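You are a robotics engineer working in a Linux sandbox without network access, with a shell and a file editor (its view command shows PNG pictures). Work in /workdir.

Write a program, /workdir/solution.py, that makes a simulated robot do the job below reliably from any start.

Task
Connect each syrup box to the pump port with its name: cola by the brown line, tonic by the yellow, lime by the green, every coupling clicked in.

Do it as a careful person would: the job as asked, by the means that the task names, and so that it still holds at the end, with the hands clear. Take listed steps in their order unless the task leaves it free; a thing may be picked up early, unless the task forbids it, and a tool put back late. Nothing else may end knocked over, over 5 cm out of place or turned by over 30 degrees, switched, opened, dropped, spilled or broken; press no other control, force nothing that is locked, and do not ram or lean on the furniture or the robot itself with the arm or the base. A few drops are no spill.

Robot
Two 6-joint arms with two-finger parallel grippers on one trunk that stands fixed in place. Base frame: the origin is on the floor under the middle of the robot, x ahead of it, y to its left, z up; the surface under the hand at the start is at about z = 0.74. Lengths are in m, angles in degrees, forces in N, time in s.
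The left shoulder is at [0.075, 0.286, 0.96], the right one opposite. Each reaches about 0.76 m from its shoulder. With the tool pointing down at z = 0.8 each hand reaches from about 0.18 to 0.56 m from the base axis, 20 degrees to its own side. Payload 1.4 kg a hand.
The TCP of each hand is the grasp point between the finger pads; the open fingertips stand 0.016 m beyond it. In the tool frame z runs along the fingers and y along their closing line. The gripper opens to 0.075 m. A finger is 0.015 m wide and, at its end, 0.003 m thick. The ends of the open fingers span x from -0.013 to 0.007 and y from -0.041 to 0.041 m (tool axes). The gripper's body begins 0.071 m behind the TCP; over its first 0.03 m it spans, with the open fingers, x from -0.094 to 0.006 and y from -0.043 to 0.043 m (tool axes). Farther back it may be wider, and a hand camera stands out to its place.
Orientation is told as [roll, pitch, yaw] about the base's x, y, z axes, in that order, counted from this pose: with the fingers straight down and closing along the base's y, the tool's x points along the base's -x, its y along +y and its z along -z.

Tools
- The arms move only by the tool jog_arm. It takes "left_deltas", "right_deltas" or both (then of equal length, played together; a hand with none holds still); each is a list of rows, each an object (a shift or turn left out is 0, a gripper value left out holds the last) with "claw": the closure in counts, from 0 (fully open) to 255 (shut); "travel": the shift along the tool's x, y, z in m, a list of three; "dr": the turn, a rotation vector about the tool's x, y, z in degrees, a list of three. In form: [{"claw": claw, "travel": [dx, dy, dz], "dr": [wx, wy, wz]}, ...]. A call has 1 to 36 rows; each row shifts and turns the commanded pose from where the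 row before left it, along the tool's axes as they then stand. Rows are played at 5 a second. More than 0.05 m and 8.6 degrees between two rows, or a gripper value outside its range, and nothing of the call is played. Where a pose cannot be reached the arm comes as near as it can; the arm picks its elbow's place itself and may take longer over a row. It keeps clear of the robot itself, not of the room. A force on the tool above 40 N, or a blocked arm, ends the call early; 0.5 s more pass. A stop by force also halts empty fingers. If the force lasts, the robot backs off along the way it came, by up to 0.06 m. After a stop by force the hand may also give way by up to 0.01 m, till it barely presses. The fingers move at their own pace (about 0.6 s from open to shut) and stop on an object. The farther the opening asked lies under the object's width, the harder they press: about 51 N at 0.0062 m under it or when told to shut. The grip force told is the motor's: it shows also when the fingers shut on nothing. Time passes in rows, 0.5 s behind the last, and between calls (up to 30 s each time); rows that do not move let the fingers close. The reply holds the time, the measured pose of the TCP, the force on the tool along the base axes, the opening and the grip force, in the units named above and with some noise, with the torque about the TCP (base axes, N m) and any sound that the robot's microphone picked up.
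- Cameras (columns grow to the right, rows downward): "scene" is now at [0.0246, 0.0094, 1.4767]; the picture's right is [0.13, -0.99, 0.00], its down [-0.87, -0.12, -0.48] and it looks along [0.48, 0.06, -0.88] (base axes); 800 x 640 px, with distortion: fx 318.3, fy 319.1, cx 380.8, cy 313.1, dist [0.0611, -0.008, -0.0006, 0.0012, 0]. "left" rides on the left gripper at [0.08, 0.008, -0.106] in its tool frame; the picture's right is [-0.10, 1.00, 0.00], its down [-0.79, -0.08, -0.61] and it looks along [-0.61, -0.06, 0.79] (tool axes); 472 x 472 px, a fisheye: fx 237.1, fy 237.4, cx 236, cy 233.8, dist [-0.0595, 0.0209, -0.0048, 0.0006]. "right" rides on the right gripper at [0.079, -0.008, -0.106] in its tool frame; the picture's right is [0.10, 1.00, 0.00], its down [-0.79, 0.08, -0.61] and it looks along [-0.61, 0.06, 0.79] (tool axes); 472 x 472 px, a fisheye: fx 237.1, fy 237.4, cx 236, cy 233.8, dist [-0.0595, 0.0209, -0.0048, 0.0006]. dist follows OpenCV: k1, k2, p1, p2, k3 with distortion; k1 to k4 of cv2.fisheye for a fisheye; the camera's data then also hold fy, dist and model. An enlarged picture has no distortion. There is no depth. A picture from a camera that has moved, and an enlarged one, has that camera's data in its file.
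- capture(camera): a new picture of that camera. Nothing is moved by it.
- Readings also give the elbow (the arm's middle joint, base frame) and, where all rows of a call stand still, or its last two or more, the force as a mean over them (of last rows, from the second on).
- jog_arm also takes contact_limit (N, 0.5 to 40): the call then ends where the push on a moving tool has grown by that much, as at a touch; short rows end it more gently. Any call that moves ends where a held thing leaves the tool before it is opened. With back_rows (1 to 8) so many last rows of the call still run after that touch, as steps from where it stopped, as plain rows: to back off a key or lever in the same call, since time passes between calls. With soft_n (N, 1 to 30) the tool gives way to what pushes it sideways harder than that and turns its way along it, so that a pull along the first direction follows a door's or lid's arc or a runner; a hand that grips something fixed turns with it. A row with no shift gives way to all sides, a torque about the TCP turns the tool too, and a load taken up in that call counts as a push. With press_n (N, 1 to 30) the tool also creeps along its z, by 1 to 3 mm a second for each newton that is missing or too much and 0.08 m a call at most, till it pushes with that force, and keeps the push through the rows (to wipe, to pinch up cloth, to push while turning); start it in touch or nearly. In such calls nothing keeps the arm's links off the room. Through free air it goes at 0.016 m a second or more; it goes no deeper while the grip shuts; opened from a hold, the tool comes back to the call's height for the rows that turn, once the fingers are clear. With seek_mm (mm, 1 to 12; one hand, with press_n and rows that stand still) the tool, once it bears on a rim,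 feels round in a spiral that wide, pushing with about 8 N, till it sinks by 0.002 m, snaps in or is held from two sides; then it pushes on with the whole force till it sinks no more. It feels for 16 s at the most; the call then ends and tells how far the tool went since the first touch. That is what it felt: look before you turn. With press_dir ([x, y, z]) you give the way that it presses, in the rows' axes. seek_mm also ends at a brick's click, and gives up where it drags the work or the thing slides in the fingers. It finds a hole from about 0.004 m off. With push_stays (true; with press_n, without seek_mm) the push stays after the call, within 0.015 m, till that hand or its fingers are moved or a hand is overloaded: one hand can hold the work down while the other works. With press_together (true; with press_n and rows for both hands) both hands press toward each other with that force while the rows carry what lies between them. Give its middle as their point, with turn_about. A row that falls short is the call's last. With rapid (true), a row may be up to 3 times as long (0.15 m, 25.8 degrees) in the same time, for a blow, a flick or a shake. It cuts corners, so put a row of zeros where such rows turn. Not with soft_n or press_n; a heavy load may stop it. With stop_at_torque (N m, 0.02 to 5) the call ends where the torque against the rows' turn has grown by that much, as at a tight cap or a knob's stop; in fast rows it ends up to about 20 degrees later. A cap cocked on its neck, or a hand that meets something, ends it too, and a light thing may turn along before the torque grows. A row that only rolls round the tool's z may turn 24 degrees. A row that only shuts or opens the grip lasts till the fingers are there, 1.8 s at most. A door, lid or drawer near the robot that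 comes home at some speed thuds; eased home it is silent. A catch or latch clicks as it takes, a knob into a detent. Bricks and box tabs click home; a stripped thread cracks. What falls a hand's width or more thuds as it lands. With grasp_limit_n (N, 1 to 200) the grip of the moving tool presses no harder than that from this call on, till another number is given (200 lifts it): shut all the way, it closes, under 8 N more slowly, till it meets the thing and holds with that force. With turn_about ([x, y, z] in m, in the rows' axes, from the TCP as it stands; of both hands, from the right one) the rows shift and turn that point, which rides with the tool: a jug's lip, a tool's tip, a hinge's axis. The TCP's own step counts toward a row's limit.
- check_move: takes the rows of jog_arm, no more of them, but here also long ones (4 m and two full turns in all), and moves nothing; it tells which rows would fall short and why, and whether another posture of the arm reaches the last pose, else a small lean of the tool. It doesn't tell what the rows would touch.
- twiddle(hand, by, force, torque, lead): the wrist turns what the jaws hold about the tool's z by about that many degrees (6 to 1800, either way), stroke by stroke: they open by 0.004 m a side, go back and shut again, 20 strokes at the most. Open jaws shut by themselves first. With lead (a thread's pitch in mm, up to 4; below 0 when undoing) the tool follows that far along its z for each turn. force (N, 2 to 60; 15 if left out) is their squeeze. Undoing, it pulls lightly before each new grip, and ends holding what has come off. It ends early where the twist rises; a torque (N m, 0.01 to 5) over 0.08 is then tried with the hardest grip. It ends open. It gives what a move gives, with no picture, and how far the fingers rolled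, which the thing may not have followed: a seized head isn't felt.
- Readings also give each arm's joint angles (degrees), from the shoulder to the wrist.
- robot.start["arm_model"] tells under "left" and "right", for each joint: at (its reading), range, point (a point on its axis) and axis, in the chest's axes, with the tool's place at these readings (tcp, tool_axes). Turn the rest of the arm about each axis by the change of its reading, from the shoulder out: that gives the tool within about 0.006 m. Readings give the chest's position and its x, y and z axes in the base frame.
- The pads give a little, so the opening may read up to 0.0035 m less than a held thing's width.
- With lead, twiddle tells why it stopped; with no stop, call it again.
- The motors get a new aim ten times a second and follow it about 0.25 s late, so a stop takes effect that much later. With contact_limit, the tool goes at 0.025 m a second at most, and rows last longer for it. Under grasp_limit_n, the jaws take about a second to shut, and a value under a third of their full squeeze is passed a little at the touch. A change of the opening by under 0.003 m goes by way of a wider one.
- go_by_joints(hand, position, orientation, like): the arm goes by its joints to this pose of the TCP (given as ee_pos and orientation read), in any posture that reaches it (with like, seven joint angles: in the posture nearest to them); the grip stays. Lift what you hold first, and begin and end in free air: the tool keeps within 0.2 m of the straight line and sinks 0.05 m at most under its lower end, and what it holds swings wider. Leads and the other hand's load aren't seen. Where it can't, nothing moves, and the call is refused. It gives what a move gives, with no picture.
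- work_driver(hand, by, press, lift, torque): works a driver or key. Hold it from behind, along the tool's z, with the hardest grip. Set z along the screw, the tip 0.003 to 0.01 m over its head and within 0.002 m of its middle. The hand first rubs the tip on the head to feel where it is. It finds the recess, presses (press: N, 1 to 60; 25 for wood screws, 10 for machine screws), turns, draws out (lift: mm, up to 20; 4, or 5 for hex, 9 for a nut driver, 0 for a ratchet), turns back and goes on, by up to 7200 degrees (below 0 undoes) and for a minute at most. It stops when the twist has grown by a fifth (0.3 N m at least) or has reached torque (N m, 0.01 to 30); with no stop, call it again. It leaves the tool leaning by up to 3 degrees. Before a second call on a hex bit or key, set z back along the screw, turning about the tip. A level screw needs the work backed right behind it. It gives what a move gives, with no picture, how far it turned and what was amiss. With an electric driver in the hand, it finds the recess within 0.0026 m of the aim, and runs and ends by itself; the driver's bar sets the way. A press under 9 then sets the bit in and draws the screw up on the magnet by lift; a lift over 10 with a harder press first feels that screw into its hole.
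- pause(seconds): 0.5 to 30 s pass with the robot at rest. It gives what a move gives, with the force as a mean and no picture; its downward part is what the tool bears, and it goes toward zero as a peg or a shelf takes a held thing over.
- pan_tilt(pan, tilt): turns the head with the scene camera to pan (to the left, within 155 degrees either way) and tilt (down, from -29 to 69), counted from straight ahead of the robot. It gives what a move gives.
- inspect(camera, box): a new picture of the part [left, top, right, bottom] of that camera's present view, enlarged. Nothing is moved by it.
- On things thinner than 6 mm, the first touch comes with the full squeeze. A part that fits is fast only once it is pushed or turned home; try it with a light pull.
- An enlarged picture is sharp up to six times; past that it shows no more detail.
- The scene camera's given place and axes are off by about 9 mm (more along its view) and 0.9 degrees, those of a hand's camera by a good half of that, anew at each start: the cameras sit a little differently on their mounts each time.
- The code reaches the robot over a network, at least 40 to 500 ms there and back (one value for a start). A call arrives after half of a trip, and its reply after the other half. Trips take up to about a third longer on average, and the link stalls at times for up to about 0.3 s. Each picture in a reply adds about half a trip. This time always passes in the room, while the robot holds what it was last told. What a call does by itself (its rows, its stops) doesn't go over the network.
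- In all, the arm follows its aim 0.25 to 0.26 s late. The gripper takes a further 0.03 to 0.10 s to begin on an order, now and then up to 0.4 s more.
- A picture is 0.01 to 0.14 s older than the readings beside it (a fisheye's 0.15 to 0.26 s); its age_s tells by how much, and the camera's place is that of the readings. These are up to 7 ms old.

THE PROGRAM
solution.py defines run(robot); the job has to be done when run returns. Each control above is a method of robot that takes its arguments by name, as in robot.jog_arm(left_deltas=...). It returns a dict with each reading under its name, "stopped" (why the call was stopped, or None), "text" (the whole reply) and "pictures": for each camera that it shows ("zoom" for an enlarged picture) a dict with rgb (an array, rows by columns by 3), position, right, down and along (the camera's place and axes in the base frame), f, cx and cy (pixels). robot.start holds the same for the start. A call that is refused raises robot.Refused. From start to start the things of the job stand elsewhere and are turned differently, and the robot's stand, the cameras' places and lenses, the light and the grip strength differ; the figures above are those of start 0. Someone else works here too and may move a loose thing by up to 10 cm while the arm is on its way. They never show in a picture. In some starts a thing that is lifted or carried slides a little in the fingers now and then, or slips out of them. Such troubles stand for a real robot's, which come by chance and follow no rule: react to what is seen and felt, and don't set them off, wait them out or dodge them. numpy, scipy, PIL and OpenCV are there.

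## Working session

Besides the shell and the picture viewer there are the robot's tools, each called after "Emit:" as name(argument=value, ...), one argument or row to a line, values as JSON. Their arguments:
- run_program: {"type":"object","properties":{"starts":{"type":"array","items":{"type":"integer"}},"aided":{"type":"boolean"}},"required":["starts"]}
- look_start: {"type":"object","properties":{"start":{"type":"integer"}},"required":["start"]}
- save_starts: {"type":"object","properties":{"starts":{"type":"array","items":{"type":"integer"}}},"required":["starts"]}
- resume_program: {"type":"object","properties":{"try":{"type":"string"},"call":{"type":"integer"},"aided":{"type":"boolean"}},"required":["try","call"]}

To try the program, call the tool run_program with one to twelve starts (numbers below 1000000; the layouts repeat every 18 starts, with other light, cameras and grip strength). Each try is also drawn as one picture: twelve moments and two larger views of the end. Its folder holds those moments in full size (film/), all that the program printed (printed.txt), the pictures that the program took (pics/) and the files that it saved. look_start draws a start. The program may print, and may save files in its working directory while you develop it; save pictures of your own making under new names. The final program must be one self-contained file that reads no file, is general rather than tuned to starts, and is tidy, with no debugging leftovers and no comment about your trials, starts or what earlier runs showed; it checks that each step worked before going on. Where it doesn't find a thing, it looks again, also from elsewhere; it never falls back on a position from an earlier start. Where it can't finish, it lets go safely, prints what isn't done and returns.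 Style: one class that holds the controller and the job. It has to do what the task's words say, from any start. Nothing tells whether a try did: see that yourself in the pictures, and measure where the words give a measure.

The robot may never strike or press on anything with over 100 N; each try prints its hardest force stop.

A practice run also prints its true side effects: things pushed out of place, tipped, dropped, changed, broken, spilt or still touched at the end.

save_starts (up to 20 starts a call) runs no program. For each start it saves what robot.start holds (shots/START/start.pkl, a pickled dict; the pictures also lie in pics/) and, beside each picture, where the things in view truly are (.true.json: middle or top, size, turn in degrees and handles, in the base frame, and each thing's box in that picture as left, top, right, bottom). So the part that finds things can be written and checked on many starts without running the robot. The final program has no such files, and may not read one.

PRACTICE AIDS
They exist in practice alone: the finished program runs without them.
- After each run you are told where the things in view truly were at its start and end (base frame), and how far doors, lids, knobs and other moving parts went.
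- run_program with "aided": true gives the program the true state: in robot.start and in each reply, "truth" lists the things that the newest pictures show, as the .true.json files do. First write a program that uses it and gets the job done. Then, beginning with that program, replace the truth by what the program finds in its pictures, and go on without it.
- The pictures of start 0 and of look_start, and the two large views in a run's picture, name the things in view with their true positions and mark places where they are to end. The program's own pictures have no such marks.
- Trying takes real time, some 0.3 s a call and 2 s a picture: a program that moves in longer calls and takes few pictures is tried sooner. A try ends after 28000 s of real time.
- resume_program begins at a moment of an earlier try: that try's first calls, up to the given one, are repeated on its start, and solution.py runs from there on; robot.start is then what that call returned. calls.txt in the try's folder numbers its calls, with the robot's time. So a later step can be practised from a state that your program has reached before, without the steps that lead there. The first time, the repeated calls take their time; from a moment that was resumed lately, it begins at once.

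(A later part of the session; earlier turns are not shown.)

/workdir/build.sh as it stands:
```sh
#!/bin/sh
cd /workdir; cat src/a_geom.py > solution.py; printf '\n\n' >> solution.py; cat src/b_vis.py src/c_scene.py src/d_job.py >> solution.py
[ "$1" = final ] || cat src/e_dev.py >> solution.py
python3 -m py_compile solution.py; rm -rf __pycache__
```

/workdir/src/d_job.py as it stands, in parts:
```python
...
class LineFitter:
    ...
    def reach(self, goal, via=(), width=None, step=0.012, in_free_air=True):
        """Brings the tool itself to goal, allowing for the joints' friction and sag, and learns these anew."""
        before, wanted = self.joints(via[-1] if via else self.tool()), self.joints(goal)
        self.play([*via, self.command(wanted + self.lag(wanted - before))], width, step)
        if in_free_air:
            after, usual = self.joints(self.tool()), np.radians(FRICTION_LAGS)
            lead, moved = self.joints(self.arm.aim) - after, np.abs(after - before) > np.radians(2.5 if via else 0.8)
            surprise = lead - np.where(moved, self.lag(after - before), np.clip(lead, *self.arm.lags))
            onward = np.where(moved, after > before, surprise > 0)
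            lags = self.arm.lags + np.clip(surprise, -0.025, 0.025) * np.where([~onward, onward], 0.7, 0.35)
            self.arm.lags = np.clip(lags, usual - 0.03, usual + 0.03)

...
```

```bash
cd /workdir && cat src/a_geom.py src/c_scene.py
```

```text
"""Connects the three syrup boxes to the pump ports of the same name."""
import contextlib
import itertools
from types import SimpleNamespace

import cv2
import numpy as np
from scipy import ndimage
from scipy.spatial.transform import Rotation

HANDS = ("left", "right")
LINES = {"LIME": "green", "COLA": "brown", "TONIC": "yellow"}
TABLE = 0.74
# The logarithms of red over green and of green over blue that wood usually has.
WOOD_HUES = (0.16, 0.29)

# The coupling, in its own frame: x toward the nose, z up, origin in the middle of the eight-sided body.
BODY_LENGTH, BODY_WIDTH, NOSE_LENGTH = 0.032, 0.018, 0.014
REAR_BEVEL, FRONT_BEVEL = 0.002, 0.001
NOSE_TIP = BODY_LENGTH / 2 + NOSE_LENGTH
HOSE_WIDTH = 0.008
# Between what the gripper's opening reads when it holds the body by two flat sides, and when it holds the hose.
BODY_READINGS, HOSE_READINGS = (0.0145, 0.0185), (0.002, 0.013)
# A port, in its own frame: x into the hole, z up, origin in the hole's mouth.
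HOLE_HEIGHT, HOLE_RADIUS, BLOCK_WIDTH, BLOCK_DEPTH = 0.042, 0.005, 0.026, 0.022
BODY_DEPTH = 0.14
# What stands behind a port: its half width and top, the spacing of its kind, how far back the name lies on it,
# the name's sizes in mm, and the height and half length of the level edges on its front.
BODIES = {"box": SimpleNamespace(half_width=0.0475, top=0.050, spacing=0.105, label=0.056,
                                 letters=((62, 19), (72, 19), (77, 19)),
                                 level_edges=((-0.0415, 0.0475), (0.0205, 0.0475), (0.048, 0.0475))),
          "pump": SimpleNamespace(half_width=0.042, top=0.038, spacing=0.079, label=0.045,
                                  letters=((55, 14), (55, 17)),
                                  level_edges=((-0.040, 0.040), (0.0185, 0.026), (0.033, 0.026)))}
PORTS = tuple(itertools.product(BODIES, LINES))

FINGER_CORNER = np.array([0.007, 0.0, 0.016])
# Cuts across a finger, in the tool's frame: z, the x of its front edge, its thickness.
FINGER_CUTS = ((0.016, -0.004, 0.0023), (-0.014, -0.036, 0.0068), (-0.05, -0.06, 0.024), (-0.065, -0.06, 0.024))
JOINTS = [0, 1, 3, 4, 5, 6]
STIFFNESS = np.array([80.0, 80.0, 80.0, 10.0, 10.0, 10.0])
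FRICTION_LAGS = ((-0.4, -1.25, -0.95, -0.8, -0.65, -0.63), (0.3, 1.05, 0.6, 0.8, 0.75, 0.63))
ELBOW, LEAST_BEND = 2, np.radians(32)
FULL_OPENING = 0.075
FINGERS_DOWN = np.diag([-1.0, 1.0, -1.0])


# ---------------------------------------------------------------- poses and kinematics

def pose(position=(0, 0, 0), rotation=np.eye(3)):
    result = np.eye(4)
    result[:3, :3], result[:3, 3] = rotation, position
    return result


def turn(roll=0.0, pitch=0.0, yaw=0.0):
    return Rotation.from_euler("xyz", [roll, pitch, yaw], degrees=True).as_matrix()


def rodrigues(vector):
    return cv2.Rodrigues(np.asarray(vector, float))[0]


def rotvec(rotation):
    return Rotation.from_matrix(rotation).as_rotvec()


def inverse(frame):
    return pose(-frame[:3, :3].T @ frame[:3, 3], frame[:3, :3].T)


def apply(frame, points):
    return np.asarray(points, float) @ frame[:3, :3].T + frame[:3, 3]


def nudged(frame, step):
    """The frame shifted by step[:3] and turned by step[3:], both in its own axes."""
    return frame @ pose(step[:3], rodrigues(step[3:]))


def offset(frame, other):
    """The step that takes frame to other."""
    between = inverse(frame) @ other
    return np.r_[between[:3, 3], rotvec(between[:3, :3])]


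def heading(frame):
    return np.degrees(np.arctan2(frame[1, 0], frame[0, 0]))


def tool_pose(position, tilt=0.0, yaw=0.0):
    """Fingers down, then leant forward by tilt, then turned by yaw."""
    return pose(position, turn(0, -tilt, yaw) @ FINGERS_DOWN)


def rows_along(path):
    """The rows of a jog that lead from the first pose of a path through the others."""
    steps = [offset(start, goal) for start, goal in itertools.pairwise(path)]
    return [{"travel": step[:3].tolist(), "dr": np.degrees(step[3:]).tolist()} for step in steps]


def arm_chain(start, hand):
    model = start["arm_model"][hand]
    chest = pose(start["chest position"], np.transpose(start["chest axes"]))
    axes = np.array(model["axis"])[JOINTS] @ chest[:3, :3].T
    tool = Rotation.from_matrix(chest[:3, :3] @ np.transpose(model["tool_axes"])).as_matrix()
    return SimpleNamespace(rest=np.radians(model["at"])[JOINTS], limits=np.radians(model["range"])[JOINTS],
                           points=apply(chest, model["point"])[JOINTS], tool=pose(apply(chest, model["tcp"]), tool),
                           axes=axes / np.linalg.norm(axes, axis=1, keepdims=True))


def forward(chain, joints):
    """The tool's pose and Jacobian."""
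    frame, axes, points = np.eye(4), [], []
    for axis, point, angle in zip(chain.axes, chain.points, joints - chain.rest):
        axes.append(frame[:3, :3] @ axis)
        points.append(apply(frame, point))
        rotation = rodrigues(axis * angle)
        frame = frame @ pose(point - rotation @ point, rotation)
    frame = frame @ chain.tool
    return frame, np.hstack([np.cross(axes, frame[:3, 3] - np.array(points)), axes]).T


def solve_joints(chain, goal, joints):
    """The joint angles near the given ones that put the tool at goal, or None."""
    weights = np.array([1, 1, 1, 0.2, 0.2, 0.2])
    for _ in range(60):
        frame, jacobian = forward(chain, joints)
        error = weights * np.r_[goal[:3, 3] - frame[:3, 3], rotvec(goal[:3, :3] @ frame[:3, :3].T)]
        if np.abs(error).max() < 1e-5:
            return joints
        jacobian = jacobian * weights[:, None]
        step = np.linalg.solve(jacobian.T @ jacobian + 1e-5 * np.eye(6), jacobian.T @ error)
        joints = joints + step * min(1.0, 0.4 / np.abs(step).max())
    return None


# ---------------------------------------------------------------- cameras

def camera_pose(picture):
    axes = np.transpose([picture["right"], picture["down"], picture["along"]])
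    return pose(picture["position"], Rotation.from_matrix(axes).as_matrix())


def project(picture, points):
    """Pixels of points given in the camera's frame."""
    points = np.reshape(points, (-1, 3))
    focal = np.array([picture["f"], picture.get("fy", picture["f"])])
    k = picture.get("dist")
    if picture.get("model") == "fisheye":
        radius = np.maximum(np.hypot(points[:, 0], points[:, 1]), 1e-9)
        angle = np.arctan2(radius, points[:, 2])
        plane = points[:, :2] * (angle * np.polyval([*k[::-1], 1], angle ** 2) / radius)[:, None]
    else:
        plane = points[:, :2] / np.maximum(points[:, 2:], 1e-3)
        if k is not None:
            x, y = np.clip(plane, -2, 2).T
            square = x * x + y * y
            radial = np.polyval([k[4], k[1], k[0], 1], square)
            plane = np.c_[x * radial + 2 * k[2] * x * y + k[3] * (square + 2 * x * x),
                          y * radial + 2 * k[3] * x * y + k[2] * (square + 2 * y * y)]
    return plane * focal + [picture["cx"], picture["cy"]]


def rays(picture, pixels):
    """Lines of sight, in the camera's frame, through pixels of an enlarged picture."""
    plane = (np.reshape(pixels, (-1, 2)) - [picture["cx"], picture["cy"]]) / picture["f"]
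    return np.c_[plane, np.ones(len(plane))]


def on_level(picture, pixels, height):
    """Where the lines of sight through pixels of an enlarged picture meet a level plane."""
    camera = camera_pose(picture)
    lines = rays(picture, pixels) @ camera[:3, :3].T
    return camera[:3, 3] + lines * (height - camera[2, 3]) / lines[:, 2:]



# ---------------------------------------------------------------- the table, seen from above

def top_view(picture, frame, image, half_size, pitch):
    """The image as it would look from above in the plane z = 0 of a frame, x up, with the x and y of each pixel."""
    plane = inverse(camera_pose(picture)) @ frame @ pose(rotation=turn(pitch=90))
    view, y, x = face_view(picture, plane, image, half_size[::-1], pitch)
    return view, x, y


def lettering(name, width, height):
    """The name in bold capitals, filling so many pixels."""
    canvas = np.zeros((90, 400), np.uint8)
    cv2.putText(canvas, name, (10, 75), cv2.FONT_HERSHEY_SIMPLEX, 2.6, 255, 13, cv2.LINE_AA)
    left, top, columns, rows = cv2.boundingRect(canvas)
    letters = cv2.resize(canvas[top:top + rows, left:left + columns], (width, height), interpolation=cv2.INTER_AREA)
    return cv2.GaussianBlur(np.pad(np.float32(letters), 2), (0, 0), 1.0)


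def read_label(picture, hole, kind):
    """For each name, how well it fits the label over a hole, and the yaw at which it fits best."""
    pitch, body = 0.001, BODIES[kind]
    grey = np.float32(picture["rgb"]).mean(axis=2)
    words = {name: [lettering(name, width, height) for width, height in body.letters] for name in LINES}
    fits = {name: (0.0, 0.0) for name in LINES}
    for yaw in range(-24, 25, 3):
        label = pose(hole, turn(yaw=yaw)) @ pose([body.label, 0, body.top])
        view = cv2.GaussianBlur(top_view(picture, label, grey, (0.015, body.half_width - 0.003), pitch)[0], (0, 0), 1.0)
        for name in LINES:
            fit = max(np.abs(cv2.matchTemplate(view, word, cv2.TM_CCOEFF_NORMED)).max() for word in words[name])
            fits[name] = max(fits[name], (fit, yaw))
    return fits


def find_ports(picture):
    """The free ports in a picture from above, as (fit, kind, name, pose)."""
    to_camera, plane = inverse(camera_pose(picture)), pose([0.52, 0.05, TABLE + HOLE_HEIGHT])
    scores, y, z = hole_scores(picture, to_camera @ plane, (0.55, 0.2))
    index = peaks(scores, 15, 0.45)
    pixels = project(picture, apply(to_camera @ plane, np.c_[0 * y[index], y[index], z[index]]))
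    ports = []
    for hole in on_level(picture, pixels, plane[2, 3]):
        fits = [(fit, kind, name, yaw) for kind in BODIES for name, (fit, yaw) in read_label(picture, hole, kind).items()]
        fit, kind, name, yaw = max(fits)
        ports.append((fit, kind, name, pose(hole, turn(yaw=yaw))))
    return ports


def line_images(picture, solids):
    """For each colour, where the picture shows it outside the solids."""
    to_camera = inverse(camera_pose(picture))
    table = covered(picture, apply(to_camera, list(itertools.product((0.28, 0.46), (-0.24, 0.28), [TABLE]))))
    hidden = np.any([covered(picture, apply(to_camera @ frame, list(itertools.product(*zip(low, high)))))
                     for frame, low, high in solids], axis=0)
    return {colour: np.clip(2.5 * tint - 0.4, 0, 1) * ~hidden for colour, tint in tints(picture["rgb"], 0.7, table).items()}


def values_at(picture, image, points):
    """The image's values where the picture shows points of the base frame."""
    return sample(image, [project(picture, apply(inverse(camera_pose(picture)), points))])[0]


def find_couplings(picture, image):
    """The couplings that lie on the table in the image of one colour, as (score, pose), the likeliest first."""
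    pitch, middle = 0.0015, pose([0.42, 0.06, TABLE + BODY_WIDTH / 2])
    tint, x, y = top_view(picture, middle, image, (0.3, 0.62), pitch)
    tint = cv2.morphologyEx(tint, cv2.MORPH_CLOSE, np.ones((5, 5)))
    solid = cv2.blur(tint, (9, 9))
    solid[:32], solid[-32:], solid[:, :32], solid[:, -32:] = 0, 0, 0, 0
    rows, columns = np.nonzero((solid > 0.55) & (cv2.blur(tint, (31, 31)) < 0.6))
    if not len(rows):
        return []
    widened, yaws = cv2.dilate(tint, np.ones((3, 3))), np.arange(0, 360, 6)

    def share(image, yaw, along, across):
        points = np.array(list(itertools.product(along, across))) / 1000 @ turn(yaw=yaw)[:2, :2].T
        down, right = np.rint(-points.T / pitch).astype(int)
        return image[rows[:, None] + down, columns[:, None] + right].mean(axis=1)

    def score(yaw):
        body, beside = share(tint, yaw, range(-14, 15, 4), (-7, -3, 0, 3, 7)), share(tint, yaw, range(-28, 25, 4), (-14, 14))
        nose, ferrule = share(tint, yaw, range(21, 42, 4), (-3, 0, 3)), share(tint, yaw, (-23, -20), (-4, 0, 4))
        hose = share(widened, yaw, range(-42, -29, 3), (-2, 2))
        return (body * (1 - beside)) ** 2 * (1 - 0.7 * nose) * (1 - 0.4 * ferrule) * (0.5 + 0.5 * hose)

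    scores, best, turned = np.array([score(yaw) for yaw in yaws]), np.zeros_like(tint), np.zeros_like(tint)
    best[rows, columns], turned[rows, columns] = scores.max(axis=0), yaws[scores.argmax(axis=0)]
    best += 0.01 * cv2.GaussianBlur(tint, (0, 0), 6)
    return sorted(((best[at], pose(apply(middle, [x[at], y[at], 0]), turn(yaw=turned[at])))
                   for at in zip(*peaks(best, 21, 0.1))), key=lambda found: -found[0])


def lined_up(ports):
    """The poses of a row of ports, turned alike so that they face across the row."""
    places = np.array([port[:3, 3] for port in ports])
    yaw = -np.degrees(np.arctan(np.polyfit(places[:, 1], places[:, 0], 1)[0]))
    return [pose(place, turn(yaw=yaw)) for place in places]


# ---------------------------------------------------------------- room for the hand

def port_solids(kind, port, plugged):
    """The body behind a port, its block and any coupling in it, each as (frame, lowest corner, highest corner)."""
    body, block = BODIES[kind], BLOCK_WIDTH / 2
    side = body.half_width + 0.004
    solids = [(port, (BLOCK_DEPTH, -side, -HOLE_HEIGHT), (BLOCK_DEPTH + BODY_DEPTH, side, body.top)),
              (port, (0, -block, -block), (BLOCK_DEPTH, block, block))]
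    return solids + plugged * [(port, (-0.045, -0.012, -0.01), (0, 0.012, 0.01))]


def hand_points(width):
    """Points on the outside of the gripper and its camera, in the tool's frame."""
    fractions = np.linspace(0, 1, 6)[:, None, None, None]
    back, front, outer = np.transpose([finger_sections(width, side) for side in (1, -1)], (2, 1, 0, 3))
    cuts = np.concatenate([back, front, outer, front + outer - back, outer + (front - back) / 2], axis=1)
    fingers = (cuts[:-1] * fractions + cuts[1:] * (1 - fractions)).reshape(-1, 3)
    body = itertools.product(np.linspace(-0.094, 0.006, 6), (-0.043, 0, 0.043), (-0.071, -0.1))
    camera = itertools.product((0.065, 0.098), (-0.022, 0.022), (-0.09, -0.122))
    return np.vstack([fingers, list(body), list(camera)])


def clearance(points, solids, slack=0.0):
    local = [(apply(inverse(frame), points), low, high) for frame, low, high in solids]
    return min((np.maximum(low - inside, inside - high).max(axis=1) - slack).min() for inside, low, high in local)


def room_for_hand(tool, width, solids):
    """How far the hand stays from the solids, allowing for a lean that its readings do not show."""
    points = hand_points(width)
    return clearance(apply(tool, points), solids, 0.002 + 0.06 * np.linalg.norm(points - FINGER_CORNER, axis=1))


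def make_grip(tilt=30, roll=0, skew=0, play=0.008, height=-0.004, behind=0.0):
    """A way to take a lying coupling: the tool's pose in its frame, the opening, and how it lies in the shut hand.

    The hand leans back by tilt and sideways by roll and stands askew by skew; the closing fingers set the
    coupling straight. play is the room between it and each open finger, height that of the fingertips over its
    axis; above the axis they pass over a line that lies alongside. With behind, they take its hose so far back.
    """
    across = np.radians((skew + 90) % 180 - 90)
    width = (HOSE_WIDTH if behind else BODY_WIDTH) / np.cos(across) + 0.02 * abs(np.tan(across)) + 2 * play
    dip = (width / 2 + 0.002) * np.sin(np.radians(abs(roll)))
    square = tool_pose([-0.009 - (30 - max(tilt, 15)) * 0.00015, 0, max(height, dip - 0.0075)], tilt) @ pose(-FINGER_CORNER)
    beside = [(x, side * y, 0) for x in (-0.006, 0, 0.006) for side in (1, -1) for y in np.linspace(0.003 - play, 0.006, 5) + width / 2]
    return SimpleNamespace(tool=pose([-behind, 0, 0], turn(roll, 0, skew)) @ square, width=width, by_hose=behind > 0,
                           held=inverse(pose([-behind, 0, 0], turn(yaw=skew - np.degrees(across))) @ square),
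                           swept=apply(pose([-behind, 0, 0], turn(yaw=skew)), beside), shyness=10 if height > 0 else 50,
                           cost=(30 - tilt) / 8 + abs(roll) / 5 + abs(np.degrees(across)) / 8 - 100 * play + 100 * behind + 5 * (height > 0),
                           plugs=tilt >= 15 and abs(skew) < 90 and not behind)


def all_grips():
    rolls, skews = (0, 8, -8, 15, -15), [skew + flip for skew in range(-24, 25, 8) for flip in (0, 180)]
    styles = itertools.chain(itertools.product((30, 22, 15, 0), rolls, skews, (0.008, 0.004)),
                             itertools.product((30, 15), [0], skews, (0.008, 0.004), [0.0015]),
                             itertools.product((30, 15), rolls, (0, 16, -16), [0.009], [-0.0065], (0.035, 0.055)))
    return [make_grip(*style) for style in styles]
```

```bash
cd /workdir && sed -i 's/np.clip(lags, usual - 0.03, usual + 0.03)/np.clip(lags, usual - 0.055, usual + 0.055)/' src/d_job.py && grep -n "usual - 0" src/d_job.py && ./build.sh && grep -c resume solution.py; timeout 500 python3 tools/fake.py 2>&1 | tail -5
```

```text
97:            self.arm.lags = np.clip(lags, usual - 0.055, usual + 0.055)
1
All three lines are connected and every coupling has clicked in.
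attempts 6 plugged 6 t 133.0
rows 766 41.1s
```

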